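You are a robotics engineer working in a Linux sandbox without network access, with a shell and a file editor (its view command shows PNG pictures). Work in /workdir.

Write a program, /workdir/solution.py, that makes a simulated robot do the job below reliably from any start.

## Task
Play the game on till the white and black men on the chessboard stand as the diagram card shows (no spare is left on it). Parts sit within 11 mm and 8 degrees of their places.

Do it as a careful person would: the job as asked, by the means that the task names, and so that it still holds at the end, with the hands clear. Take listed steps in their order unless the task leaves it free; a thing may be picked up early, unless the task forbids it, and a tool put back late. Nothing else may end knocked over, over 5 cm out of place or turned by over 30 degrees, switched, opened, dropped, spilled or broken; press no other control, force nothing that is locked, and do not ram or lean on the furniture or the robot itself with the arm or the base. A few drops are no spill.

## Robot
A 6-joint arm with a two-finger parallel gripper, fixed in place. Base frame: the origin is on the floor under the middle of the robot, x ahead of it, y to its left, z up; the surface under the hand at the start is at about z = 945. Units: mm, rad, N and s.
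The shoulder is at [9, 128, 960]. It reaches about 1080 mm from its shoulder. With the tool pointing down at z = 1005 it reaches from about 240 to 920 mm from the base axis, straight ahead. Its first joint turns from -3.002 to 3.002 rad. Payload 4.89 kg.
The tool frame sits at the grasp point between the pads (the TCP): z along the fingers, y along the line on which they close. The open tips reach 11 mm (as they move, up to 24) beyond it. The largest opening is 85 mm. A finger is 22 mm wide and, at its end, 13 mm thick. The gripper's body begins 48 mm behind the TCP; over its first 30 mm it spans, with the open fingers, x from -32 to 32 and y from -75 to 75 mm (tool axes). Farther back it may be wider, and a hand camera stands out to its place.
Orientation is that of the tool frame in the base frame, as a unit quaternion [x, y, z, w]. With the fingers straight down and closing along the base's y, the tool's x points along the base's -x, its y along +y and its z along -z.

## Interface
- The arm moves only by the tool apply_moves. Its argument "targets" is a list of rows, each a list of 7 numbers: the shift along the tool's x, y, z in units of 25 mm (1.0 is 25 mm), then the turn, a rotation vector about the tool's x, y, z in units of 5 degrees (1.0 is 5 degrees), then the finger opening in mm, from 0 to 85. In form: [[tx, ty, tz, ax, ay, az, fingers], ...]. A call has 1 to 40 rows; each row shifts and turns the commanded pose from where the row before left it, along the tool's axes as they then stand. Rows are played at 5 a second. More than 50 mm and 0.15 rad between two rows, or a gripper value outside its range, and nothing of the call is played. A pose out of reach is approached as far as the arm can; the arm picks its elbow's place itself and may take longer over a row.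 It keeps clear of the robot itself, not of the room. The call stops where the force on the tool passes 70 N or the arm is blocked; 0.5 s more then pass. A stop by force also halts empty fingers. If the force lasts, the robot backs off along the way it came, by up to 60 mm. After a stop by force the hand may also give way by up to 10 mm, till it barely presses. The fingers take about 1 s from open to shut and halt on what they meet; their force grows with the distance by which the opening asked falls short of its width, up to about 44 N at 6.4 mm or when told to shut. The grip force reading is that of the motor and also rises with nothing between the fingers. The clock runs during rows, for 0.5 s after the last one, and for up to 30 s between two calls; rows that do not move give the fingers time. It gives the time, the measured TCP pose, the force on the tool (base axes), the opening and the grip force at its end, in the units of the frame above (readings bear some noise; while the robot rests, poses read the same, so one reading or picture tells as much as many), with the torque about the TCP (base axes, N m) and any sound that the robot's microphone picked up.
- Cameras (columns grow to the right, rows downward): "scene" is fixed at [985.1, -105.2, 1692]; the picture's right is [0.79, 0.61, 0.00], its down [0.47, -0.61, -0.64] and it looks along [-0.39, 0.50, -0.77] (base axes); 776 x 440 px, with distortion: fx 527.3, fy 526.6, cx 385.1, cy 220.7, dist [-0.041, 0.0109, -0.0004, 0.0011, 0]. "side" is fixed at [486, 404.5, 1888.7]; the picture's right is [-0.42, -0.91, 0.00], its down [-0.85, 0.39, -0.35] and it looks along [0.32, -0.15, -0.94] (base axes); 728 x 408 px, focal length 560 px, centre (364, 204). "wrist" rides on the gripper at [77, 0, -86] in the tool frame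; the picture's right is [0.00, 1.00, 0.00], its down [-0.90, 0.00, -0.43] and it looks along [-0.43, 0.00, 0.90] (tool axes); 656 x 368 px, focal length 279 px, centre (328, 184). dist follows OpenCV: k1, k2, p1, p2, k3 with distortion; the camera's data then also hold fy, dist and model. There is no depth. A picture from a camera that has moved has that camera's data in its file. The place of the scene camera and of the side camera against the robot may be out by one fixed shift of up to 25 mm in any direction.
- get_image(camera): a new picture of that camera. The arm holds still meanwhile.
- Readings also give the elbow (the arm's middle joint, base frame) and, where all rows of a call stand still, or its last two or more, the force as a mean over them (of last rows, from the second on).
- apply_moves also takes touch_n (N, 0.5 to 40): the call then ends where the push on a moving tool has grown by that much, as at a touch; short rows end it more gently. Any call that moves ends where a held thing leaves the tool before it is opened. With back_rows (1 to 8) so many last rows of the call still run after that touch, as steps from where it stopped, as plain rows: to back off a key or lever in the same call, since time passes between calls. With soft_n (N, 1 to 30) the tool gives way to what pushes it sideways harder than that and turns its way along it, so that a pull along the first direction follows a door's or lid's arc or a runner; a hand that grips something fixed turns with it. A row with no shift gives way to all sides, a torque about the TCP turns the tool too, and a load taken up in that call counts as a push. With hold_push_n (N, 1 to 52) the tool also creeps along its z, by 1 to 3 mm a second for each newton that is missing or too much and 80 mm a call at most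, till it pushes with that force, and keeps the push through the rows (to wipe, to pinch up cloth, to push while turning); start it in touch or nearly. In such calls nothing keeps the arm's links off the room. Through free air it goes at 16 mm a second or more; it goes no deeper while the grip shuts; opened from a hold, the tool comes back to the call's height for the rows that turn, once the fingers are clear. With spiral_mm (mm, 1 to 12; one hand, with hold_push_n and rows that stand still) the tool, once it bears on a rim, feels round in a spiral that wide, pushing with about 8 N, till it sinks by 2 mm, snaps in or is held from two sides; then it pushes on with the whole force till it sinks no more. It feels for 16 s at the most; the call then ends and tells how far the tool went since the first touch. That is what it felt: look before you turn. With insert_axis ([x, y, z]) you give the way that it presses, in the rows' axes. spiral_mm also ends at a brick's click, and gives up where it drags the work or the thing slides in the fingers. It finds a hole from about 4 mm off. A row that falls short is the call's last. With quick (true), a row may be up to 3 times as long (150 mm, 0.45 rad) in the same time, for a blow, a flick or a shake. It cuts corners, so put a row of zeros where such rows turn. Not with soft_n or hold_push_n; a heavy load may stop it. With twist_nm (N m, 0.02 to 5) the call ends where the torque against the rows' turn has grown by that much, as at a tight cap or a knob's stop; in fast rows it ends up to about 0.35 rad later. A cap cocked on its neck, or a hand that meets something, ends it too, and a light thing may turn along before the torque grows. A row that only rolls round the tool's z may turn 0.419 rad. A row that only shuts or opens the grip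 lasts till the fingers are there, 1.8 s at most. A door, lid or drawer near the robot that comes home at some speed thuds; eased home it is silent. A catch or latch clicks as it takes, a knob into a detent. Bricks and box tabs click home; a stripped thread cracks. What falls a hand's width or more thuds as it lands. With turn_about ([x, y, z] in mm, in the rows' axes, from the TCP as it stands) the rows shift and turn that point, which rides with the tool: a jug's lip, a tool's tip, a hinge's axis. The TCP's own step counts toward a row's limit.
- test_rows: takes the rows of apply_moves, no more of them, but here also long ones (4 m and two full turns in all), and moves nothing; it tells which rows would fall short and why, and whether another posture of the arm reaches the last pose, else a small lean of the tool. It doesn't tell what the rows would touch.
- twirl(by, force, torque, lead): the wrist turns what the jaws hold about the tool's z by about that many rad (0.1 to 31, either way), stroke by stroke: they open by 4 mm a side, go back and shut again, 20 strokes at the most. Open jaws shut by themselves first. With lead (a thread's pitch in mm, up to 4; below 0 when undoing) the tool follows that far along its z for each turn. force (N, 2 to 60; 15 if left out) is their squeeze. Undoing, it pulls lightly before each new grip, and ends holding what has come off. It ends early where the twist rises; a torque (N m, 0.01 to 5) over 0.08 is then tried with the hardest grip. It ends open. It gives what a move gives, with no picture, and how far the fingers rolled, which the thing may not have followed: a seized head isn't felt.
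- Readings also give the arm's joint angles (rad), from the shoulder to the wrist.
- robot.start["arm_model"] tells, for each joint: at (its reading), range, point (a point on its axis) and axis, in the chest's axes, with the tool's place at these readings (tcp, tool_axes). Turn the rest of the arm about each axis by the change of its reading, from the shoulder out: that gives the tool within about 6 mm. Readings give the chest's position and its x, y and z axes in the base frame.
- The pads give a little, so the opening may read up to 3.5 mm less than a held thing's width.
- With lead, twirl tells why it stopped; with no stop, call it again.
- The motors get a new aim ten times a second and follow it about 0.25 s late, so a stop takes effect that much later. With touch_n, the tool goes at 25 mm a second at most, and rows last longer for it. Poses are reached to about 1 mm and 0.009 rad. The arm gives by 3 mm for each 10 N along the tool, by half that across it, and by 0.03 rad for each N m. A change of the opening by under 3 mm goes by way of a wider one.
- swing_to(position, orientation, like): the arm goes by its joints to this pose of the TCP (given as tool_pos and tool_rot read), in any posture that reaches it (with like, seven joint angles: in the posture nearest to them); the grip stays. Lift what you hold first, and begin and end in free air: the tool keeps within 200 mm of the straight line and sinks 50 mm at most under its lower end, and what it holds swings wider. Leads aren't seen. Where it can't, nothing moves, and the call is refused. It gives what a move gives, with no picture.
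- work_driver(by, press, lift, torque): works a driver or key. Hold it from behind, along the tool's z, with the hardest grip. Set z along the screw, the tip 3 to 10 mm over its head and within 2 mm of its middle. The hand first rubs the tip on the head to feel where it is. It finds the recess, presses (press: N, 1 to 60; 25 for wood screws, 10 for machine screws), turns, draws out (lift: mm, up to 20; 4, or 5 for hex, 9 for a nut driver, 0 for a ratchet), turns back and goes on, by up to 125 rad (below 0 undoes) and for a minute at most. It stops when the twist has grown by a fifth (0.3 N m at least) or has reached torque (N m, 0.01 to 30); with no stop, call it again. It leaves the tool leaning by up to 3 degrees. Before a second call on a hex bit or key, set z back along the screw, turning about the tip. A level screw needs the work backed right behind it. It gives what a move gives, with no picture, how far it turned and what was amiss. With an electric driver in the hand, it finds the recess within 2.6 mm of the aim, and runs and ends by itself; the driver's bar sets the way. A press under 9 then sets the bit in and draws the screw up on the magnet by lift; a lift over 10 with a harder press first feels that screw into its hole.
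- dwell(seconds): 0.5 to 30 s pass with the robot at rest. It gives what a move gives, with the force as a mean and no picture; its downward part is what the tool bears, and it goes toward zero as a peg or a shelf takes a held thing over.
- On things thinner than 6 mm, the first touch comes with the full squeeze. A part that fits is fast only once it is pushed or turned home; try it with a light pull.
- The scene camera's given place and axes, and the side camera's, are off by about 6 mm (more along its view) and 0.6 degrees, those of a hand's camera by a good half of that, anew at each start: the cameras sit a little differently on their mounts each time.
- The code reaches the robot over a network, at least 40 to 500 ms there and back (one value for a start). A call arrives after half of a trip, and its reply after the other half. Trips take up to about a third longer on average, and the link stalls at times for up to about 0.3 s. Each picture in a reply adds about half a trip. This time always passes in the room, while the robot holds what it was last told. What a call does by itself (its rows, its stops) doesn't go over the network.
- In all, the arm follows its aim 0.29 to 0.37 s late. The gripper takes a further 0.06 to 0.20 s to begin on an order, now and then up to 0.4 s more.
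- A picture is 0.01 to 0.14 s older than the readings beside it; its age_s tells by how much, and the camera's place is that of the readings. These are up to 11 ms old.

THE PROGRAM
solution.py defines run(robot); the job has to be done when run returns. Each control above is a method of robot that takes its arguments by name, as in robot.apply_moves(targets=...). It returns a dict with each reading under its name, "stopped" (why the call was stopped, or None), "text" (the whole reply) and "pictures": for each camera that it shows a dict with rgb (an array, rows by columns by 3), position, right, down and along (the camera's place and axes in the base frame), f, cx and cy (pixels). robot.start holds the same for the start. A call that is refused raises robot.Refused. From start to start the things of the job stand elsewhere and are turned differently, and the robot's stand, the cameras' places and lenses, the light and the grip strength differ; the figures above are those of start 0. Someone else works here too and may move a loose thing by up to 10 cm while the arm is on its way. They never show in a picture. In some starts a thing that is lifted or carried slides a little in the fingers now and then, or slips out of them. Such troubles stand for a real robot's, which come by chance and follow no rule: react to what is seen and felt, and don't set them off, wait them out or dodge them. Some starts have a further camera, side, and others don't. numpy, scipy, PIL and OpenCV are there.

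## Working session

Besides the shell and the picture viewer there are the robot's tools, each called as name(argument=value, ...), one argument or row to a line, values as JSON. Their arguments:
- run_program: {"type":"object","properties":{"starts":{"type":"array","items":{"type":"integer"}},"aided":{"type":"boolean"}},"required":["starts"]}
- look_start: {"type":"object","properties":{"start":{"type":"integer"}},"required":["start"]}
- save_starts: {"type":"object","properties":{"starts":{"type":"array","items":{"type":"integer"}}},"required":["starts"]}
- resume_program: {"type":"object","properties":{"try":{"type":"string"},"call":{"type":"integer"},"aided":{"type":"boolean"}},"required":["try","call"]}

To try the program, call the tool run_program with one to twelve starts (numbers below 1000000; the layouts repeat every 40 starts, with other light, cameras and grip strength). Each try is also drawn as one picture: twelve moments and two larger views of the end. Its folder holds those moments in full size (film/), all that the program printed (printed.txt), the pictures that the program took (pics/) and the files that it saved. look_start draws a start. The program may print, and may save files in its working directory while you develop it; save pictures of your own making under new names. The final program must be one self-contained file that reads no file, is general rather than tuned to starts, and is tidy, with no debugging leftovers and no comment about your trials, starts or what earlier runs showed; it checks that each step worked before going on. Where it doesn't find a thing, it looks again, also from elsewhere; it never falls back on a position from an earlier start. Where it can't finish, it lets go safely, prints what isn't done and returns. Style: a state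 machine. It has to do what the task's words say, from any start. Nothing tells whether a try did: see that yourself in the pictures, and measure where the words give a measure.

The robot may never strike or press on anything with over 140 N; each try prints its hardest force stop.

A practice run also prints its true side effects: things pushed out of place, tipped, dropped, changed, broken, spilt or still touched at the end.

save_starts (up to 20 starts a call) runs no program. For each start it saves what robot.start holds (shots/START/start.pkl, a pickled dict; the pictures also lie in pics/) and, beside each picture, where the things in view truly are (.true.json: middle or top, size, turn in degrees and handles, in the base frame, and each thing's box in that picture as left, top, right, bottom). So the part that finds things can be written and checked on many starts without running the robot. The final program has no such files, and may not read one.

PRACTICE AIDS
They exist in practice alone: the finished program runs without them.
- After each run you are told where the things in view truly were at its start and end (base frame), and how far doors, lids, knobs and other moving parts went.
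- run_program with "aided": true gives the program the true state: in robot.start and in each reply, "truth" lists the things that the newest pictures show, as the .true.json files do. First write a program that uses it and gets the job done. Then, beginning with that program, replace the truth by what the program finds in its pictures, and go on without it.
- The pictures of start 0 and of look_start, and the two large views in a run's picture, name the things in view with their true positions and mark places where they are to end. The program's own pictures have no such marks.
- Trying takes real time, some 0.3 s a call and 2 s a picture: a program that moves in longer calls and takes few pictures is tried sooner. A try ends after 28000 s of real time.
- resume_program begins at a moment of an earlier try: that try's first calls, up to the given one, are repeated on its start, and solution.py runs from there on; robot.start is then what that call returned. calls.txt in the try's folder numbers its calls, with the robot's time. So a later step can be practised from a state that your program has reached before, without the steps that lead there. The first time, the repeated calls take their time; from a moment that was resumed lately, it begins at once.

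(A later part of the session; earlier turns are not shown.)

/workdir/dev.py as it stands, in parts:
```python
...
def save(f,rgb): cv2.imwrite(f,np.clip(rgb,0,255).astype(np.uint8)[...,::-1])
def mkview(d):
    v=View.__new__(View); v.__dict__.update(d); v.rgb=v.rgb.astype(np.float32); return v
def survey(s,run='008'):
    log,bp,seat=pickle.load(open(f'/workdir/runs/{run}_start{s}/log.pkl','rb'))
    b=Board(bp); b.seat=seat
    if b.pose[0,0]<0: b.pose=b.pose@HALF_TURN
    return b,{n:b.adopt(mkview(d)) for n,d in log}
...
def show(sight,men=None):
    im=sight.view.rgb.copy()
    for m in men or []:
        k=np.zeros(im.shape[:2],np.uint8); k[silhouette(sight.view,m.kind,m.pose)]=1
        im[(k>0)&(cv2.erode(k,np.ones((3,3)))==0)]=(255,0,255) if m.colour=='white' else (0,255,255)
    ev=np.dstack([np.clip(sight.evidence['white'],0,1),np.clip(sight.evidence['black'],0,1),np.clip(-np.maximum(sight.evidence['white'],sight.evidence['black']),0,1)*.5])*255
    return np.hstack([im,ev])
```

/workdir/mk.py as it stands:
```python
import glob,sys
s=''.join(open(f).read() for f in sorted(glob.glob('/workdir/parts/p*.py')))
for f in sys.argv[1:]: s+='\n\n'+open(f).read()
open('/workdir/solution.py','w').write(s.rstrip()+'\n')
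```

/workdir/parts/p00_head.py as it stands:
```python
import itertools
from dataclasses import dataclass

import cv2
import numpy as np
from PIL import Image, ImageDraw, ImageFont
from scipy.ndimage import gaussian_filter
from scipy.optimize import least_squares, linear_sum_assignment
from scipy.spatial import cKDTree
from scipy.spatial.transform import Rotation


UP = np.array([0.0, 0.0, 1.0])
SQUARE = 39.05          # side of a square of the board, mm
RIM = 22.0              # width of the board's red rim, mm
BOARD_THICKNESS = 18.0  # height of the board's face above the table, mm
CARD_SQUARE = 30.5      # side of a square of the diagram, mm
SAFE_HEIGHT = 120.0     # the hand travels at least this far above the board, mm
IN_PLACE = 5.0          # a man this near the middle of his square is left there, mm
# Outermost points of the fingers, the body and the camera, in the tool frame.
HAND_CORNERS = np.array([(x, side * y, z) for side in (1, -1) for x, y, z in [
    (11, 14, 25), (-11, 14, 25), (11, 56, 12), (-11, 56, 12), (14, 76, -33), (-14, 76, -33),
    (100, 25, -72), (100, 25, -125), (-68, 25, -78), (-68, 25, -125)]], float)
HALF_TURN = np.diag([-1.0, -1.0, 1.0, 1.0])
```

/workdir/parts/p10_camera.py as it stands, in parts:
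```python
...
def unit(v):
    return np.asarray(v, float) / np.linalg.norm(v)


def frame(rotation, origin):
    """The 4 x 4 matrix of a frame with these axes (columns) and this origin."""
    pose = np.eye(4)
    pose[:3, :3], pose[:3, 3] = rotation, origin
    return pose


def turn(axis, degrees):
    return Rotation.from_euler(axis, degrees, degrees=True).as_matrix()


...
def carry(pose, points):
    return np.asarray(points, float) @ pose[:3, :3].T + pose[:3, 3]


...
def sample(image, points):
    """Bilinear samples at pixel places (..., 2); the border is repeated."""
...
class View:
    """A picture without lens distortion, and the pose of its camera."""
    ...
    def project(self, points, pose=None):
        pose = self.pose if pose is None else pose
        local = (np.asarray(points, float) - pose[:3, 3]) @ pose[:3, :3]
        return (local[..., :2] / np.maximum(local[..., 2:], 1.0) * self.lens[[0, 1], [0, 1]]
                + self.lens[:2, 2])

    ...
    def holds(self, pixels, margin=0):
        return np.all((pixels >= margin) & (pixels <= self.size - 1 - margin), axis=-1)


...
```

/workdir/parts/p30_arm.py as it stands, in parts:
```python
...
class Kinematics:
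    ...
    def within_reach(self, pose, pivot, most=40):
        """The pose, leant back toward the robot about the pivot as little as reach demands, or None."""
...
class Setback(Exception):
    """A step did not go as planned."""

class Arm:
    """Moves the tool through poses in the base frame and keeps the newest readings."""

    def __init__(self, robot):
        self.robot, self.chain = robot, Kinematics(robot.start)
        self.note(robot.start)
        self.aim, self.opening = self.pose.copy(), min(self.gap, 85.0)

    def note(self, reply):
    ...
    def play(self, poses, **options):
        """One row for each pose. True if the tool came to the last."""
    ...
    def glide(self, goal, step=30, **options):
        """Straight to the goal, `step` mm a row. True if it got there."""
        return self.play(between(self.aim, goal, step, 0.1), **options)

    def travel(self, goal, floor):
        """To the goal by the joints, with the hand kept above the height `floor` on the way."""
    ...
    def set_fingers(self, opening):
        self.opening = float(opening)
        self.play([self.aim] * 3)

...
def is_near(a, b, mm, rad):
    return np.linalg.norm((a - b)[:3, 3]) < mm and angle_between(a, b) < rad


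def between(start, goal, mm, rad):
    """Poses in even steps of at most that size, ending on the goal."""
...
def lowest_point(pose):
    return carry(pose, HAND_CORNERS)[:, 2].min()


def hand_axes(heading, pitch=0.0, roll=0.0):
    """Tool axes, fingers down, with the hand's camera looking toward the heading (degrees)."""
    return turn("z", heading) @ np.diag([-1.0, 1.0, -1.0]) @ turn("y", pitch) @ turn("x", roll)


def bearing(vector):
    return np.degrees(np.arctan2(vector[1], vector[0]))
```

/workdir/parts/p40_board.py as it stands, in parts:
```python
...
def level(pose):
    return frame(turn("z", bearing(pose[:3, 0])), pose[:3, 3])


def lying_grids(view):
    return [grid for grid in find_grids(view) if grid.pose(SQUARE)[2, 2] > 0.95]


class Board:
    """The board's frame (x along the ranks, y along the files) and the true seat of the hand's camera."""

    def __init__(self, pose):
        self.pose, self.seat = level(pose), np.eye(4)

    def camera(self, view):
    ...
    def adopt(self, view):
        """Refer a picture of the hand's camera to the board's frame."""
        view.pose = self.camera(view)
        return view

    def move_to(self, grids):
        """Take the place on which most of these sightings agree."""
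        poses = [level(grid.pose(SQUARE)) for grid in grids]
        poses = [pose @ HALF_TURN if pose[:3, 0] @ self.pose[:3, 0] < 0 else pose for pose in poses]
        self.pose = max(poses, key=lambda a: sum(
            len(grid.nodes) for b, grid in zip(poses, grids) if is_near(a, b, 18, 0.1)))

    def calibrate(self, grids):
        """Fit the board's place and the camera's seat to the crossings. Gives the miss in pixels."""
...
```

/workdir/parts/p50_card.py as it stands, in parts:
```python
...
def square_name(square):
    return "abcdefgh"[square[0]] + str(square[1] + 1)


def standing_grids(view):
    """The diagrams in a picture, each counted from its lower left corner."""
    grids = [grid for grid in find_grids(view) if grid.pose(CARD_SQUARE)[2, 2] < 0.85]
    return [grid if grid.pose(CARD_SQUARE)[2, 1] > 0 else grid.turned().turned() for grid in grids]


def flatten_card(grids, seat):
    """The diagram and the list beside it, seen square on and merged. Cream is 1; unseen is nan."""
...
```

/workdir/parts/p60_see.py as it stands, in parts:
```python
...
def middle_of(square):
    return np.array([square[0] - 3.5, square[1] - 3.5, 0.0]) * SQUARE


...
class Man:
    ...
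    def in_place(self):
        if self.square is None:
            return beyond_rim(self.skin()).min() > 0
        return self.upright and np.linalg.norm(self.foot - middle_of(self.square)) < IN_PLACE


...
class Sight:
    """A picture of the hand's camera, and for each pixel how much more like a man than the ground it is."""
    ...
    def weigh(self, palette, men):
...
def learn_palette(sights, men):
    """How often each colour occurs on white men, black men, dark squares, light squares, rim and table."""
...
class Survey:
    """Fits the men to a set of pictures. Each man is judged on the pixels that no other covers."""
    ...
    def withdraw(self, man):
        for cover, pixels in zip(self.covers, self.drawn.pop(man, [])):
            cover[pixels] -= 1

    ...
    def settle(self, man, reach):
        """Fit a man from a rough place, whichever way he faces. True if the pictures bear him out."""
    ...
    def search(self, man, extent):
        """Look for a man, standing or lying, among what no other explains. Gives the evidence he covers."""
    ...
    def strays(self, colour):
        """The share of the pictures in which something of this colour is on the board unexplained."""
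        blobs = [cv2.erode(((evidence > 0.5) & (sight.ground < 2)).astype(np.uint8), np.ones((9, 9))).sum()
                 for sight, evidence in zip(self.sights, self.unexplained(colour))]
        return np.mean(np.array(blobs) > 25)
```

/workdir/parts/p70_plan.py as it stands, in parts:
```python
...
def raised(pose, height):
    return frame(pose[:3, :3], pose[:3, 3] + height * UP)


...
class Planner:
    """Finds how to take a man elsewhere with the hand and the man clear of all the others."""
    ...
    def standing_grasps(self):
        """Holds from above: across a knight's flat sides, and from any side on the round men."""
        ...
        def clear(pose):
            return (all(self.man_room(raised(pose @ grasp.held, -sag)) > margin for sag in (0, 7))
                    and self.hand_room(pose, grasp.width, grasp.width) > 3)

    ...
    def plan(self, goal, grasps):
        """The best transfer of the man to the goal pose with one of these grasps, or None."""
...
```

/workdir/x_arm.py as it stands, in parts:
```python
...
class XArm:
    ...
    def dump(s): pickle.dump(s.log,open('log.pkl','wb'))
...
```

```bash
cd /workdir && cat > parts/p80_job.py <<'E'
# ---------------------------------------------------------------- the job

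# Looks at the board: shift of the aim away from the robot, heading against that way, pitch, distance.
BOARD_LOOKS = [(20, -75, 10, 340), (90, -135, 20, 300), (-80, -20, 20, 300), (20, 70, 10, 340),
               (90, 135, 20, 300), (-10, 0, 10, 380)]
# Looks at the card: the aim, in squares right of and above the diagram's middle, and the distance.
CARD_LOOKS = [(1.5, 1, 310), (1.5, 3.5, 270), (1.5, -0.5, 250), (4, 2.5, 230), (4, -1, 220), (-1, 3, 240),
              (-1, -1, 220)]
MOST_TRIES = 6          # transfers of one man toward one square
MOST_SETBACKS = 25


class Job:
    """The state machine. Each state is a method that returns the next state, or None at the end."""

    def __init__(self, robot):
        self.robot, self.arm = robot, Arm(robot)
        views = {name: View(picture) for name, picture in robot.start["pictures"].items()}
        self.eye = np.linalg.inv(self.arm.pose) @ views["wrist"].given
        self.fixed_cameras = [name for name in views if name != "wrist"]
        self.views = list(views.values())
        self.board = self.palette = self.transfer = None
        self.men, self.lost, self.moves = [], [], None
        self.tries, self.setbacks = Counter(), 0
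        self.holding = self.surveyed = False

    # ---- looking

    def look(self, target, heading, pitch, distance):
        """A picture of the hand's camera aimed at the target, in a list; empty if that is out of reach."""
        axes = hand_axes(heading, pitch)
        pose = frame(axes, target - axes @ carry(self.eye, [0, 0, distance]))
        pose = self.arm.chain.within_reach(pose, target)
        if pose is None or (self.board and lowest_point(pose) < self.floor):
            return []
        self.arm.opening = 85.0
        self.arm.travel(pose, self.floor if self.board else lowest_point(self.arm.aim))
        return [self.arm.view()]

    @property
    def floor(self):
        return self.board.pose[2, 3] + SAFE_HEIGHT

    def look_over_board(self):
        """Pictures of the board from all sides, from which its place is measured anew."""
        views, grids = [], []
        for outward, heading, pitch, distance in BOARD_LOOKS:
            middle = self.board.pose[:3, 3]
            for view in self.look(middle + outward * unit(middle * [1, 1, 0]), bearing(middle) + heading,
                                  pitch, distance):
                views.append(view)
                grids += lying_grids(view)[:1]
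        if len(grids) >= 3:
            self.board.move_to(grids)
            if self.board.calibrate(grids) < 0.5:
                return views
        self.views = views
        raise BoardMissing("the board is not seen clearly")

    def glance(self, man, reach):
        """One picture from where the hand is, to refit a man. Raises a setback if any is not as thought."""
        survey = Survey([Sight(self.arm.view(), self.board).weigh(self.palette, self.men)], self.men)
        survey.fit(man, reach)
        for other in self.men:
            support, shown = survey.support(other)
            if support < 0.35 and shown > (0.0 if other is man else 0.4):
                raise Setback(f"{other} is not where he was thought to be")
        if any(survey.strays(colour) for colour in COLOURS):
            raise Setback("something stands on the board where nothing was")

    # ---- states

    def find_board(self):
        start = self.arm.aim[:3, 3].copy()
        for swing in (0, 0, -35, 35, -70, 70, -105, 105, None):
            grids = [grid for view in self.views for grid in lying_grids(view)]
            if grids:
                self.board = self.board or Board()
                self.board.move_to(grids)
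                return self.measure_board
            if swing is not None:
                target = turn("z", swing) @ [700, 0, start[2] - 250]
                self.views = self.look(target, swing, 0, 450) + [self.arm.view(name) for name in self.fixed_cameras]
        print("The chessboard was not found.")
        return self.finish

    def measure_board(self):
        self.board_views = self.look_over_board()
        return self.read_card if self.moves is None else self.survey

    def find_card(self):
        """The pose of the diagram, from the pictures so far or from a look round; or None."""
        views = self.views + self.board_views
        for swing in (0, 45, -45, 90, -90, 130, -130, None):
            grids = [grid for view in views for grid in standing_grids(view)]
            if grids:
                return max(grids, key=lambda grid: len(grid.nodes)).pose(CARD_SQUARE)
            if swing is not None:
                heading = bearing(self.board.pose[:3, 3]) + swing
                target = self.board.pose[:3, 3] + turn("z", heading) @ [250, 0, 200]
                views = self.look(target, heading, -40, 400) + [self.arm.view(name) for name in self.fixed_cameras]
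        return None

    def read_card(self):
        card, grids = self.find_card(), []
        for right, above, distance in CARD_LOOKS if card is not None else []:
            target = carry(card, np.array([right, above, 0]) * CARD_SQUARE)
            pitch = np.degrees(np.arcsin(card[2, 2]) - np.arccos(-self.eye[0, 2]))
            for view in self.look(target, bearing(-card[:3, 2]), pitch, distance):
                view.pose = view.given @ self.board.seat
                grids += standing_grids(view)[:1]
            if grids:
                card = grids[0].pose(CARD_SQUARE)
            reading = len(grids) > 1 and read_card(flatten_card(grids, self.board.seat))
            if reading:
                position, self.moves = reading
                self.men = [Man(*man, square) for square, man in position.items()]
                print("Moves on the card:", ", ".join("-".join(map(square_name, move)) for move in self.moves))
                return self.tell_sides
        print("The diagram card could not be read.")
        return self.finish

    def tell_sides(self):
        """Count the squares from white's side, and learn the colours of men and board in this light."""
        def contrast(board_pose):
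            self.board.pose = board_pose
            heads = np.array([man.foot + 20 * UP for man in self.men])
            signs = np.array([1 if man.colour == "white" else -1 for man in self.men])
            spots = [self.board.adopt(view).project(heads) for view in self.board_views]
            return sum((sample(view.rgb[..., 1], pixels) * view.holds(pixels)) @ signs
                       for view, pixels in zip(self.board_views, spots))

        self.board.pose = max([self.board.pose, self.board.pose @ HALF_TURN], key=contrast)
        self.palette = learn_palette([Sight(view, self.board) for view in self.board_views], self.men)
        return self.survey

    def survey(self):
        """Find every man in the pictures of the whole board."""
        everyone = self.men + self.lost
        sights = [Sight(view, self.board).weigh(self.palette, everyone) for view in self.board_views]
        survey = Survey(sights, self.men)
        missing = [man for man in self.men if not survey.settle(man, 7)]
        for man in missing:
            survey.withdraw(man)
        self.lost = [man for man in missing + self.lost if not survey.search(man, 320)]
        self.men = [man for man in everyone if man not in self.lost]
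        self.surveyed = True
        return self.choose

    def choose(self):
        """Put right whoever is off his square; when none is, play the next move."""
        astray = [man for man in self.men if not man.in_place() and self.tries[man, man.square] < MOST_TRIES]
        for man in astray:
            if man.upright:
                planner = Planner(self.arm.chain, self.board, man, self.men)
                self.transfer = planner.plan(frame(man.pose[:3, :3], middle_of(man.square)), planner.standing_grasps())
                if self.transfer:
                    self.tries[man, man.square] += 1
                    return self.approach
        if self.moves and not astray:
            start, end = self.moves.pop(0)
            next(man for man in self.men + self.lost if man.square == start).square = end
            return self.choose
        return self.finish if self.surveyed else self.measure_board

    def follow(self, poses, step, **options):
        """Through poses given in the board's frame. True if the tool came to the last."""
        track = [self.arm.aim]
        for pose in poses:
            track += between(track[-1], self.board.pose @ pose, step, 0.06)
        return self.arm.play(track[1:], **options)

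    def approach(self):
        """Hover over the man, and make sure that he and the others still stand as planned for."""
        man, planned = self.transfer.man, self.transfer.man.pose
        self.arm.opening = self.transfer.grasp.taking
        self.arm.travel(self.board.pose @ self.transfer.way_in[0], self.floor)
        self.glance(man, 5)
        if not is_near(man.pose, planned, 2.5, 0.1):
            raise Setback(f"{man} has shifted")
        man.pose = planned
        return self.grip

    def grip(self):
        self.surveyed = False
        if not self.follow(self.transfer.way_in[1:], 10, touch_n=5):
            raise Setback(f"the fingers met something on the way down to {self.transfer.man}")
        self.arm.set_fingers(0)
        self.holding = True
        self.check_hold()
        return self.carry_over

    def check_hold(self):
        if not -5 < self.arm.gap - self.transfer.grasp.width < 5:
            raise Setback(f"{self.transfer.man} is not held as he should be")

    def carry_over(self):
        way = self.transfer.way_across
        if not self.follow(way[1:-1], 15):
            raise Setback(f"carrying {self.transfer.man} was cut short")
        self.check_hold()
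        return self.set_down

    def set_down(self):
        place = self.transfer.way_across[-1]
        self.follow([raised(place, -4)], 2, touch_n=3)
        self.check_hold()
        self.arm.set_fingers(self.transfer.grasp.leaving)
        self.holding, self.transfer.man.pose = False, self.transfer.goal
        if not self.follow(self.transfer.way_out[1:], 15):
            raise Setback("the hand was held up on its way out")
        return self.check_move

    def check_move(self):
        self.glance(self.transfer.man, 8)
        return self.choose

    def recover(self):
        """Let go, get the hand clear of the men, and look at everything again."""
        if self.holding:
            self.arm.set_fingers(min(self.arm.gap + 8, 85))
            self.holding = False
        if self.board:
            self.arm.glide(raised(self.arm.aim, max(0.0, self.floor - lowest_point(self.arm.aim))), 15)
        return self.measure_board

    def finish(self):
        for man in self.men + self.lost:
            if man in self.lost or not man.in_place():
                print(f"Not done: {man} is not in his place.")
        for move in self.moves or []:
            print("Not played:", "-".join(map(square_name, move)))
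        return None


def run(robot):
    job = Job(robot)
    state = job.find_board
    while state:
        try:
            state = state()
        except (Setback, robot.Refused) as setback:
            print(f"Setback: {setback}.")
            job.setbacks += 1
            state = job.recover if job.setbacks < MOST_SETBACKS else job.finish
E
python - <<'E'
s=open('/workdir/parts/p40_board.py').read()
s=s.replace('''    def __init__(self, pose):
        self.pose, self.seat = level(pose), np.eye(4)
''','''    def __init__(self):
        self.pose, self.seat = np.eye(4), np.eye(4)
''')
open('/workdir/parts/p40_board.py','w').write(s)
s=open('/workdir/dev.py').read()
s=s.replace("b=Board(bp); b.seat=seat","b=Board(); b.pose=bp; b.seat=seat")
open('/workdir/dev.py','w').write(s)
s=open('/workdir/parts/p00_head.py').read()
s=s.replace("from dataclasses","from collections import Counter\nfrom dataclasses")
open('/workdir/parts/p00_head.py','w').write(s)
s=open('/workdir/parts/p30_arm.py').read()
s=s.replace('''class Arm:''','''class BoardMissing(Setback):
    """The board is not where it was thought to be."""


class Arm:''')
open('/workdir/parts/p30_arm.py','w').write(s)
E
cat > xlog.py <<'E'
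import pickle, time, traceback
np.set_printoptions(precision=1,suppress=True,linewidth=200)
_print=print
def note(*a): open('out.txt','a').write(' '.join(str(x) for x in a)+'\n')
def print(*a):
    note('PRINT',*a)
    if not str(a[0]).startswith('Moves on'): _print(*a)
LOG=[]; JOB=[]
class Spy:
    def __init__(s,robot): s.r=robot; s.start=robot.start; s.Refused=robot.Refused; s.last={}; s.n=0; s.truth(robot.start,True)
    def truth(s,o,quiet=False):
        for x in o.get('truth',[]):
            key=(x['name'],tuple(x['centre']),x.get('tilt'))
            if key not in s.last:
                s.last[key]=1
                if not quiet and JOB and JOB[0].board: note('      TRUTH',x['name'],x['centre'],(carry(np.linalg.inv(JOB[0].board.pose),x['centre'])[:2]/39.05+4.5).round(2).tolist(),'yaw',x['yaw'],'tilt',x['tilt'],x['foot_top_z'])
    def apply_moves(s,**k):
        o=s.r.apply_moves(**k); s.n+=1
        b=JOB[0].board
        p=carry(np.linalg.inv(b.pose),o['tool_pos']) if b else o['tool_pos']
        note(f'   [{s.n}] t={o["time"]} rows',len(k['targets']),'at',p,'gap',o['finger_gap'],o['finger_force'],'F',o['force'],o['stopped'] or '',o.get('sound') or o.get('sounds') or '')
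        if any(w in o['text'] for w in ('thud','click','heard','sound')): note('   TEXT',o['text'][:600])
        s.truth(o); return o
    def get_image(s,**k):
        o=s.r.get_image(**k); s.n+=1; note(f'   [{s.n}] picture',k['camera']); s.truth(o); return o
def _wrap(name):
    f=getattr(Job,name)
    def g(self,*a):
        t=time.process_time(); note(name,self.transfer.man if self.transfer and name=='approach' else '')
        if name=='set_down' and globals().get('HELD_PIC',True):
            v=self.arm.view(); LOG.append(('held',dict(v.__dict__,rgb=v.rgb.astype(np.uint8)),self.board.pose,self.board.seat,[(m.colour,m.kind,m.square,m.pose) for m in self.men],self.men.index(self.transfer.man),self.transfer.grasp.held))
        try: return f(self,*a)
        except Exception:
            note(traceback.format_exc()[-300:]); raise
        finally:
            if name=='check_move': m=self.transfer.man; note('  placed',m,m.foot-(middle_of(m.square) if m.square else 0))
            if name=='survey': note('  off',[(str(m),round(float(np.linalg.norm(m.foot-middle_of(m.square))),1)) for m in self.men if m.square and np.linalg.norm(m.foot-middle_of(m.square))>2.6],'knights',[(m.square and square_name(m.square),round(bearing((self.board.pose@m.pose)[:3,0]))) for m in self.men if m.kind=='knight'])
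            if time.process_time()-t>4: note('  cpu',round(time.process_time()-t,1))
    setattr(Job,name,g)
for _n in 'find_board measure_board read_card tell_sides survey choose approach grip carry_over set_down check_move recover finish'.split(): _wrap(_n)
_init=Job.__init__
def _i(self,robot): JOB.append(self); _init(self,robot)
Job.__init__=_i
_view=Arm.view
def _v(self,camera='wrist'):
    v=_view(self,camera); j=JOB[0]
    if j.palette is not None and camera=='wrist': LOG.append((f'p{self.robot.n}',dict(v.__dict__,rgb=v.rgb.astype(np.uint8)),j.board.pose,j.board.seat,[(m.colour,m.kind,m.square,m.pose) for m in j.men],None,None))
    return v
Arm.view=_v
_run=run
def run(robot):
    JOB.clear(); LOG.clear()
    try: _run(Spy(robot))
    finally: pickle.dump((LOG,JOB[0].palette),open('log.pkl','wb'))
E
python mk.py xlog.py && python -c "import solution"
```

```text
(no output)
```

run_program(
  starts=[0,19],
  aided=true,
)

```text
start 0: the program ran to its end; ended at 394 s after 138 calls; force stops 0; side effects: none; picture: runs/010_start0/film.png
truly, at the start (base frame, mm): chess rook middle [552.0, 254.0, 999.0], turned -163.0 degrees; chess knight middle [579.0, 230.0, 1001.0], turned 105.0 degrees; chess bishop middle [609.0, 200.0, 1002.0], turned 136.0 degrees; chess queen middle [637.0, 174.0, 1006.0], turned -141.0 degrees; chess king middle [665.0, 147.0, 1011.0], turned -92.0 degrees; chess bishop middle [693.0, 119.0, 1002.0], turned 36.0 degrees; chess rook middle [749.0, 65.0, 999.0], turned -115.0 degrees; chess pawn middle [580.0, 284.0, 993.0], turned -119.0 degrees; chess pawn middle [608.0, 255.0, 993.0], turned 139.0 degrees; chess pawn middle [636.0, 228.0, 993.0], turned -47.0 degrees; chess pawn middle [722.0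, 146.0, 993.0], turned 146.0 degrees; chess pawn middle [747.0, 120.0, 993.0], turned 45.0 degrees; chess pawn middle [777.0, 92.0, 993.0], turned -180.0 degrees; chess knight middle [749.0, 174.0, 1001.0], turned 15.0 degrees; chess pawn middle [719.0, 257.0, 993.0], turned -71.0 degrees; chess pawn middle [747.0, 229.0, 993.0], turned 13.0 degrees
truly, at the end (base frame, mm): chess rook middle [552.0, 254.0, 999.0], turned -163.0 degrees; chess knight middle [663.0, 259.0, 1001.0], turned 105.0 degrees; chess bishop middle [609.0, 200.0, 1002.0], turned 136.0 degrees; chess queen middle [637.0, 174.0, 1006.0], turned -141.0 degrees; chess king middle [722.0, 92.0, 1011.0], turned -92.0 degrees; chess bishop middle [693.0, 175.0, 1002.0], turned 36.0 degrees; chess rook middle [693.0, 119.0, 999.0], turned -115.0 degrees; chess pawn middle [580.0, 284.0, 993.0], turned -119.0 degrees; chess pawn middle [608.0, 255.0, 993.0], turned 139.0 degrees; chess pawn middle [636.0, 228.0, 993.0], turned -47.0 degrees; chess pawn middle [722.0, 146.0, 993.0], turned 146.0 degrees; chess pawn middle [747.0, 120.0, 993.0], turned 45.0 degrees; chess pawn middle [777.0, 92.0, 993.0], turned -180.0 degrees; chess knight middle [749.0, 174.0, 1001.0], turned 15.0 degrees; chess pawn middle [719.0, 257.0, 993.0], turned -71.0 degrees; chess pawn middle [747.0, 229.0, 993.0], turned 13.0 degrees
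Setback: the black bishop for f8 is not where he was thought to be.
Setback: the black bishop for f8 is not where he was thought to be.

start 19: the program ran to its end; ended at 303 s after 124 calls; force stops 0; side effects: none; picture: runs/010_start19/film.png
truly, at the start (base frame, mm): chess rook middle [446.0, 148.0, 999.0], turned -163.0 degrees; chess knight middle [473.0, 124.0, 1001.0], turned 105.0 degrees; chess bishop middle [503.0, 94.0, 1002.0], turned 136.0 degrees; chess queen middle [530.0, 68.0, 1006.0], turned -141.0 degrees; chess king middle [558.0, 41.0, 1011.0], turned -92.0 degrees; chess bishop middle [587.0, 13.0, 1002.0], turned 36.0 degrees; chess rook middle [643.0, -41.0, 999.0], turned -115.0 degrees; chess pawn middle [474.0, 178.0, 993.0], turned -119.0 degrees; chess pawn middle [502.0, 149.0, 993.0], turned 139.0 degrees; chess pawn middle [530.0, 122.0, 993.0], turned -47.0 degrees; chess pawn middle [616.0, 40.0, 993.0], turned 146.0 degrees; chess pawn middle [641.0, 14.0, 993.0], turned 45.0 degrees; chess pawn middle [670.0, -14.0, 993.0], turned -180.0 degrees; chess knight middle [643.0, 68.0, 1001.0], turned 15.0 degrees; chess pawn middle [613.0, 151.0, 993.0], turned -71.0 degrees; chess pawn middle [641.0, 123.0, 993.0], turned 13.0 degrees
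truly, at the end (base frame, mm): chess rook middle [446.0, 148.0, 999.0], turned -163.0 degrees; chess knight middle [557.0, 153.0, 1001.0], turned 105.0 degrees; chess bishop middle [503.0, 94.0, 1002.0], turned 136.0 degrees; chess queen middle [530.0, 68.0, 1006.0], turned -141.0 degrees; chess king middle [614.0, -14.0, 1011.0], turned -92.0 degrees; chess bishop middle [586.0, 68.0, 1002.0], turned 35.0 degrees; chess rook middle [587.0, 13.0, 999.0], turned -115.0 degrees; chess pawn middle [474.0, 178.0, 993.0], turned -119.0 degrees; chess pawn middle [502.0, 149.0, 993.0], turned 139.0 degrees; chess pawn middle [530.0, 122.0, 993.0], turned -47.0 degrees; chess pawn middle [616.0, 40.0, 993.0], turned 146.0 degrees; chess pawn middle [641.0, 14.0, 993.0], turned 45.0 degrees; chess pawn middle [670.0, -14.0, 993.0], turned -180.0 degrees; chess knight middle [643.0, 68.0, 1001.0], turned 15.0 degrees; chess pawn middle [613.0, 151.0, 993.0], turned -71.0 degrees; chess pawn middle [641.0, 123.0, 993.0], turned 13.0 degrees
Setback: the white pawn for c2 is not where he was thought to be.
Setback: the white pawn for g2 is not where he was thought to be.
```

```bash
cd /workdir && cut -c1-190 runs/010_start0/out.txt | sed -n '28,100p'; grep -h "placed\|off \|cpu" runs/010_start*/out.txt
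```

```text
   [17] t=60.2 rows 17 at [ 87.5 124.3 147. ] gap 26.5 0.1 F [0.0, -0.9, 0.6]  
   [18] picture wrist
grip 
   [19] t=65.5 rows 10 at [ 96.8 138.9  64.7] gap 26.5 0.1 F [0.8, -0.7, -0.2]  
   [20] t=67.5 rows 3 at [ 96.5 138.2  66. ] gap 15.7 43.8 F [-0.6, -0.4, 2.6]  
carry_over 
   [21] t=72.2 rows 18 at [56.3 60.3 80.4] gap 15.7 44.3 F [1.3, -0.3, 0.2]  
set_down 
   [22] picture wrist
   [23] t=75.6 rows 10 at [56.5 60.5 66.1] gap 15.7 43.6 F [-0.2, -0.3, 0.6] stopped in row 9: the force on the tool changed by as much as was asked; the commanded pose now lies on the row's
   [24] t=77.9 rows 3 at [56.5 60.5 66.1] gap 23.5 0.0 F [-0.3, 1.3, 0.7]  
   [25] t=80.8 rows 9 at [ 56.2  59.8 146.1] gap 24.1 0.2 F [-1.3, -1.3, 0.3]  
check_move 
   [26] picture wrist
  placed the black knight for f6 [ 0.  -1.3  0. ]
choose 
choose 
approach the white knight for c3
   [27] t=90.0 rows 33 at [ -95.5 -138.8  146.1] gap 26.8 0.0 F [-0.1, -0.6, 1.1]  
   [28] picture wrist
           ~^^^^^^^^^
  File "solution.py", line 1220, in approach
    self.glance(man, 5)
    ~~~~~~~~~~~^^^^^^^^
  File "solution.py", line 1109, in glance
    raise Setback(f"{other} is not where he was thought to be")
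<run_path>.Setback: the black bishop for f8 is not where he was thought to be

PRINT Setback: the black bishop for f8 is not where he was thought to be.
recover 
   [29] t=92.0 rows 1 at [ -95.5 -138.8  146.1] gap 26.8 0.2 F [-1.0, -0.3, 0.8]  
measure_board 
   [30] t=95.9 rows 14 at [-21.4  24.4 229.7] gap 85.1 0.0 F [0.0, 0.4, 0.7]  
   [31] picture wrist
   [32] t=101.2 rows 14 at [ 45.7  67.9 193.2] gap 85.1 0.0 F [-0.4, 0.6, -0.6]  
   [33] picture wrist
   [34] t=108.0 rows 23 at [-27.3 -62.2 192.2] gap 85.1 0.1 F [-0.9, 1.1, -0.5]  
   [35] picture wrist
   [36] t=113.8 rows 18 at [ 29.6  -5.7 230.7] gap 85.1 0.0 F [0.0, -1.3, 1.4]  
   [37] picture wrist
   [38] t=118.7 rows 14 at [ 27.9  76.2 191.5] gap 85.1 0.1 F [0.1, -0.4, 0.2]  
   [39] picture wrist
   [40] t=126.0 rows 26 at [-23.8 -45.5 268. ] gap 85.1 0.2 F [0.5, -0.2, 0.0]  
   [41] picture wrist
survey 
  off [('the white knight for c3', 88.5)] knights [('b8', -90), ('f3', 13), ('c3', 113), ('f6', -81)]
choose 
approach the white knight for c3
   [42] t=134.6 rows 18 at [ -96.5 -138.8  145.5] gap 26.2 0.0 F [0.2, -0.3, -0.4]  
   [43] picture wrist
           ~^^^^^^^^^
  File "solution.py", line 1220, in approach
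    self.glance(man, 5)
    ~~~~~~~~~~~^^^^^^^^
  File "solution.py", line 1109, in glance
    raise Setback(f"{other} is not where he was thought to be")
<run_path>.Setback: the black bishop for f8 is not where he was thought to be

PRINT Setback: the black bishop for f8 is not where he was thought to be.
recover 
   [44] t=136.6 rows 1 at [ -96.3 -138.8  145.6] gap 26.2 0.0 F [-0.3, -0.5, -0.7]  
measure_board 
   [45] t=140.5 rows 14 at [-20.9  25.  229.5] gap 85.3 0.0 F [-0.5, 0.6, -0.3]  
   [46] picture wrist
   [47] t=145.5 rows 14 at [ 46.3  68.1 192.2] gap 85.3 0.0 F [0.6, -0.6, -0.8]  
   [48] picture wrist
   [49] t=152.3 rows 23 at [-27.1 -60.1 191.5] gap 85.3 0.1 F [-0.4, 0.0, -0.4]  
   [50] picture wrist
   [51] t=158.2 rows 18 at [ 31.   -4.4 229.2] gap 85.3 0.1 F [0.9, 0.6, -0.3]  
   [52] picture wrist
   [53] t=163.3 rows 14 at [ 28.3  76.3 192.1] gap 85.3 0.2 F [-0.1, -0.4, -1.0]  
   [54] picture wrist
   [55] t=170.7 rows 26 at [-27.7 -54.2 267.3] gap 85.3 0.1 F [0.5, -0.2, 1.9]  
  cpu 5.7
  off [] knights [('b8', -90), ('f3', 13), ('b1', 113), ('g8', -78)]
  placed the black knight for f6 [ 0.  -1.3  0. ]
  off [('the white knight for c3', 88.5)] knights [('b8', -90), ('f3', 13), ('c3', 113), ('f6', -81)]
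  off [('the white knight for c3', 88.5)] knights [('b8', -90), ('f3', 13), ('c3', 110), ('f6', -84)]
  placed the white knight for c3 [-0.7  0.   0. ]
  placed the black pawn for e6 [0. 0. 0.]
  placed the white bishop for e2 [0. 0. 0.]
  placed the black bishop for e7 [ 0.7 -0.7  0. ]
  placed the white king for g1 [0. 0. 0.]
  placed the white rook for f1 [-0.7 -1.3  0. ]
  placed the black pawn for a6 [-1.3 -0.7  0. ]
  off [] knights [('b8', -90), ('f3', 13), ('c3', 107), ('f6', -84)]
  cpu 4.3
  cpu 5.6
  off [] knights [('b8', 87), ('f3', 13), ('b1', 110), ('g8', -73)]
  off [('the black knight for f6', 88.3)] knights [('b8', 87), ('f3', 13), ('b1', 113), ('f6', -67)]
  placed the black knight for f6 [-0.7  0.7  0. ]
  placed the white knight for c3 [-0.7  0.   0. ]
  placed the black pawn for e6 [-0.7  0.7  0. ]
  placed the white bishop for e2 [0. 0. 0.]
  placed the black bishop for e7 [0. 0. 0.]
  placed the white king for g1 [-0.7 -0.7  0. ]
  placed the white rook for f1 [0.  0.7 0. ]
  placed the black pawn for a6 [0. 0. 0.]
  off [] knights [('b8', 87), ('f3', 13), ('c3', 110), ('f6', -81)]
```

View /workdir/runs/010_start0/film.png

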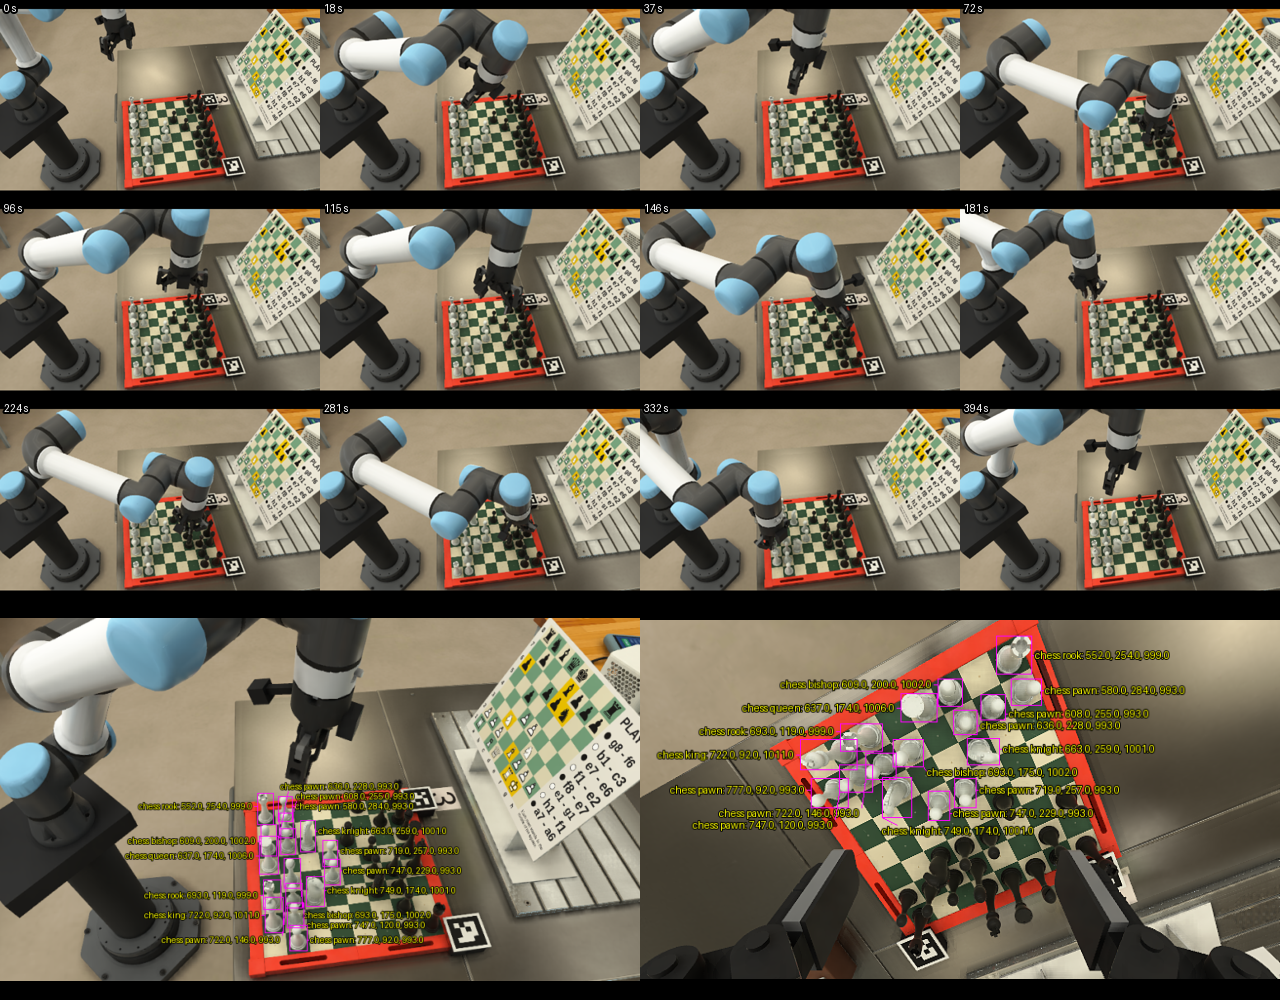

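```bash
cd /workdir && wc -l parts/*.py && grep -B12 "^PRINT Setback" runs/010_start19/out.txt | grep picture; cat >> dev.py <<'E'
def entries(run):
    log,pal=pickle.load(open(f'/workdir/runs/{run}/log.pkl','rb')); out=[]
    for name,d,bp,seat,ms,k,held in log:
        b=Board(); b.pose=bp; b.seat=seat; men=[]
        for c,kd,sq,p in ms:
            m=Man(c,kd,sq); m.pose=p; men.append(m)
        out.append((name,mkview(d),b,men,k,held))
    return out,pal
E
cat > t7.py <<'E'
exec(open('dev.py').read())
ims=[]
for run in ('010_start0','010_start19'):
    es,pal=entries(run); n=0
    for name,v,b,men,k,held in es:
        if name=='held' or v.gap>60: continue
        g=Sight(v,b).weigh(pal,men); sv=Survey([g],men)
        sup=sorted((round(float(sv.support(m)[0]),2),round(float(sv.support(m)[1]),2),square_name(m.square)) for m in men if sv.support(m)[1]>0.3)
        print(run,name,sup[:4])
        if sup[0][0]<0.35 and n<2 and not (run[-2:]=='t0' and n==1): ims.append(show(g,men)); n+=1
save('v/ev.png',np.vstack(ims))
E
python t7.py
```

```text
   27 parts/p00_head.py
  228 parts/p10_camera.py
   90 parts/p20_men.py
  155 parts/p30_arm.py
   46 parts/p40_board.py
  133 parts/p50_card.py
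  227 parts/p60_see.py
  136 parts/p70_plan.py
  245 parts/p80_job.py
 1287 total
   [18] picture wrist
   [111] picture wrist
010_start0 p18 [(0.76, 1.0, 'c5'), (0.78, 1.0, 'f6'), (0.8, 1.0, 'd6'), (0.85, 0.31, 'd8')]
010_start0 p22 [(-0.99, 0.88, 'f6'), (0.67, 0.51, 'c5'), (0.71, 0.86, 'h8'), (0.81, 0.94, 'a2')]
010_start0 p26 [(0.67, 1.0, 'c5'), (0.72, 0.78, 'b8'), (0.72, 0.93, 'h8'), (0.73, 0.99, 'a2')]
010_start0 p28 [(0.19, 0.73, 'f8'), (0.69, 0.46, 'd6'), (0.72, 0.39, 'h7'), (0.76, 0.76, 'c5')]
010_start0 p43 [(-0.21, 0.64, 'f8'), (0.65, 0.37, 'h7'), (0.69, 0.45, 'd6'), (0.71, 0.45, 'e7')]
010_start0 p58 [(0.7, 0.48, 'd6'), (0.73, 0.45, 'e7'), (0.77, 0.77, 'c5'), (0.78, 0.56, 'f6')]
010_start0 p62 [(-0.91, 0.95, 'c3'), (0.56, 0.84, 'a1'), (0.67, 0.37, 'f8'), (0.69, 0.4, 'f1')]
010_start0 p66 [(0.65, 0.65, 'h7'), (0.65, 0.95, 'h1'), (0.7, 0.73, 'f8'), (0.72, 0.92, 'f1')]
010_start0 p68 [(0.62, 0.88, 'c1'), (0.74, 1.0, 'c5'), (0.76, 1.0, 'f6'), (0.78, 0.38, 'a7')]
010_start0 p72 [(0.62, 0.32, 'b2'), (0.74, 0.82, 'f8'), (0.78, 1.0, 'c5'), (0.81, 0.81, 'f6')]
010_start0 p76 [(0.72, 1.0, 'c5'), (0.73, 0.71, 'b8'), (0.73, 0.94, 'a2'), (0.75, 0.99, 'h8')]
010_start0 p78 [(0.38, 0.8, 'a2'), (0.6, 0.86, 'd8'), (0.65, 0.87, 'e8'), (0.69, 0.79, 'd6')]
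010_start0 p82 [(-0.83, 0.48, 'e2'), (0.57, 0.73, 'h1'), (0.66, 0.66, 'd6'), (0.67, 0.65, 'd8')]
010_start0 p86 [(0.58, 0.93, 'd8'), (0.72, 0.87, 'd6'), (0.72, 1.0, 'c5'), (0.72, 1.0, 'h1')]
010_start0 p88 [(0.64, 0.3, 'e6'), (0.66, 0.78, 'a7'), (0.71, 0.8, 'b7'), (0.72, 0.74, 'b8')]
010_start0 p92 [(-0.94, 0.91, 'e7'), (0.65, 0.95, 'h7'), (0.67, 0.88, 'd8'), (0.67, 0.89, 'a7')]
010_start0 p96 [(0.58, 0.68, 'd8'), (0.64, 0.95, 'a7'), (0.73, 1.0, 'c5'), (0.75, 0.9, 'h8')]
010_start0 p98 [(0.62, 0.85, 'd8'), (0.69, 0.78, 'd6'), (0.74, 0.99, 'c5'), (0.76, 0.57, 'b8')]
010_start0 p102 [(-0.99, 0.86, 'g1'), (0.03, 0.69, 'c1'), (0.61, 0.32, 'e8'), (0.72, 0.31, 'e6')]
010_start0 p106 [(0.58, 0.53, 'e8'), (0.7, 0.57, 'f6'), (0.72, 0.98, 'c5'), (0.75, 0.85, 'b2')]
010_start0 p108 [(0.63, 0.63, 'c5'), (0.69, 0.58, 'f6'), (0.69, 0.62, 'd8'), (0.7, 1.0, 'g7')]
010_start0 p112 [(0.58, 0.6, 'd6'), (0.62, 0.33, 'e6'), (0.65, 0.74, 'g2'), (0.69, 0.53, 'b2')]
010_start0 p116 [(0.52, 0.6, 'e8'), (0.68, 0.8, 'd8'), (0.74, 0.78, 'd6'), (0.74, 0.99, 'c5')]
010_start0 p118 [(0.72, 0.92, 'c2'), (0.73, 0.79, 'f6'), (0.76, 0.31, 'e6'), (0.77, 0.35, 'g7')]
010_start0 p122 [(-0.7, 0.67, 'f3'), (0.71, 0.37, 'e4'), (0.82, 1.0, 'c5'), (0.86, 0.94, 'b2')]
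010_start0 p126 [(0.74, 1.0, 'c5'), (0.76, 0.8, 'c8'), (0.77, 0.61, 'g2'), (0.79, 0.5, 'b8')]
010_start19 p18 [(-0.42, 0.43, 'c2'), (0.75, 0.54, 'f1'), (0.75, 0.92, 'h7'), (0.77, 0.99, 'c5')]
010_start19 p33 [(0.73, 0.4, 'f1'), (0.75, 0.61, 'h8'), (0.75, 0.94, 'h1'), (0.76, 0.73, 'h7')]
010_start19 p37 [(-0.62, 0.75, 'f6'), (0.59, 0.69, 'h8'), (0.71, 0.37, 'g7'), (0.78, 1.0, 'e8')]
010_start19 p41 [(0.62, 0.63, 'a2'), (0.65, 0.66, 'h7'), (0.68, 1.0, 'h8'), (0.69, 1.0, 'f6')]
010_start19 p43 [(0.69, 0.48, 'd6'), (0.7, 0.56, 'e8'), (0.75, 0.53, 'h7'), (0.76, 0.36, 'f3')]
010_start19 p47 [(-0.91, 0.94, 'c3'), (-0.54, 0.44, 'h1'), (0.56, 0.4, 'e7'), (0.71, 0.47, 'f8')]
010_start19 p51 [(0.46, 0.66, 'h7'), (0.61, 0.87, 'h8'), (0.68, 0.78, 'f8'), (0.74, 0.6, 'e7')]
010_start19 p53 [(0.64, 1.0, 'f6'), (0.73, 1.0, 'c5'), (0.77, 1.0, 'd6'), (0.77, 1.0, 'd8')]
010_start19 p57 [(-0.46, 0.72, 'd1'), (0.56, 0.31, 'b2'), (0.69, 0.72, 'f8'), (0.71, 0.77, 'f6')]
010_start19 p61 [(0.52, 0.33, 'b8'), (0.67, 0.41, 'e8'), (0.68, 1.0, 'c5'), (0.71, 0.85, 'f8')]
010_start19 p63 [(0.37, 0.77, 'a8'), (0.48, 0.88, 'd8'), (0.55, 0.42, 'e8'), (0.65, 0.8, 'e6')]
010_start19 p67 [(-0.9, 0.51, 'e2'), (0.59, 0.66, 'd6'), (0.68, 0.86, 'f3'), (0.71, 0.79, 'h1')]
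010_start19 p71 [(0.62, 0.79, 'b8'), (0.64, 0.79, 'd8'), (0.69, 0.88, 'd6'), (0.71, 1.0, 'c5')]
010_start19 p73 [(0.37, 0.83, 'c2'), (0.44, 0.65, 'a7'), (0.69, 1.0, 'c5'), (0.71, 0.66, 'b7')]
010_start19 p77 [(-0.99, 0.85, 'e7'), (0.57, 1.0, 'f6'), (0.73, 0.76, 'd8'), (0.76, 1.0, 'c5')]
010_start19 p81 [(0.65, 1.0, 'f6'), (0.7, 1.0, 'c5'), (0.75, 0.69, 'b7'), (0.75, 1.0, 'h8')]
010_start19 p83 [(0.63, 0.76, 'a1'), (0.63, 0.77, 'd8'), (0.65, 0.8, 'd6'), (0.69, 1.0, 'c5')]
010_start19 p87 [(-0.99, 0.89, 'g1'), (0.57, 0.38, 'e6'), (0.57, 0.53, 'f6'), (0.65, 0.81, 'h2')]
010_start19 p91 [(0.53, 0.6, 'f6'), (0.59, 0.56, 'e8'), (0.69, 0.97, 'c5'), (0.7, 0.91, 'd6')]
010_start19 p93 [(0.55, 0.61, 'f6'), (0.64, 1.0, 'g7'), (0.66, 0.63, 'c5'), (0.66, 0.66, 'h8')]
010_start19 p97 [(0.47, 0.56, 'g2'), (0.5, 0.66, 'd6'), (0.58, 0.33, 'e6'), (0.61, 0.61, 'h2')]
010_start19 p101 [(0.42, 0.59, 'e8'), (0.59, 0.84, 'b8'), (0.7, 0.8, 'd6'), (0.71, 1.0, 'c5')]
010_start19 p103 [(0.75, 0.91, 'e2'), (0.76, 1.0, 'c5'), (0.78, 0.76, 'f6'), (0.8, 0.81, 'b8')]
010_start19 p107 [(0.59, 0.42, 'b8'), (0.77, 0.33, 'b7'), (0.79, 1.0, 'c5'), (0.83, 0.4, 'e4')]
010_start19 p111 [(0.24, 0.59, 'g2'), (0.73, 0.45, 'd1'), (0.73, 1.0, 'c5'), (0.74, 0.66, 'b8')]
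```

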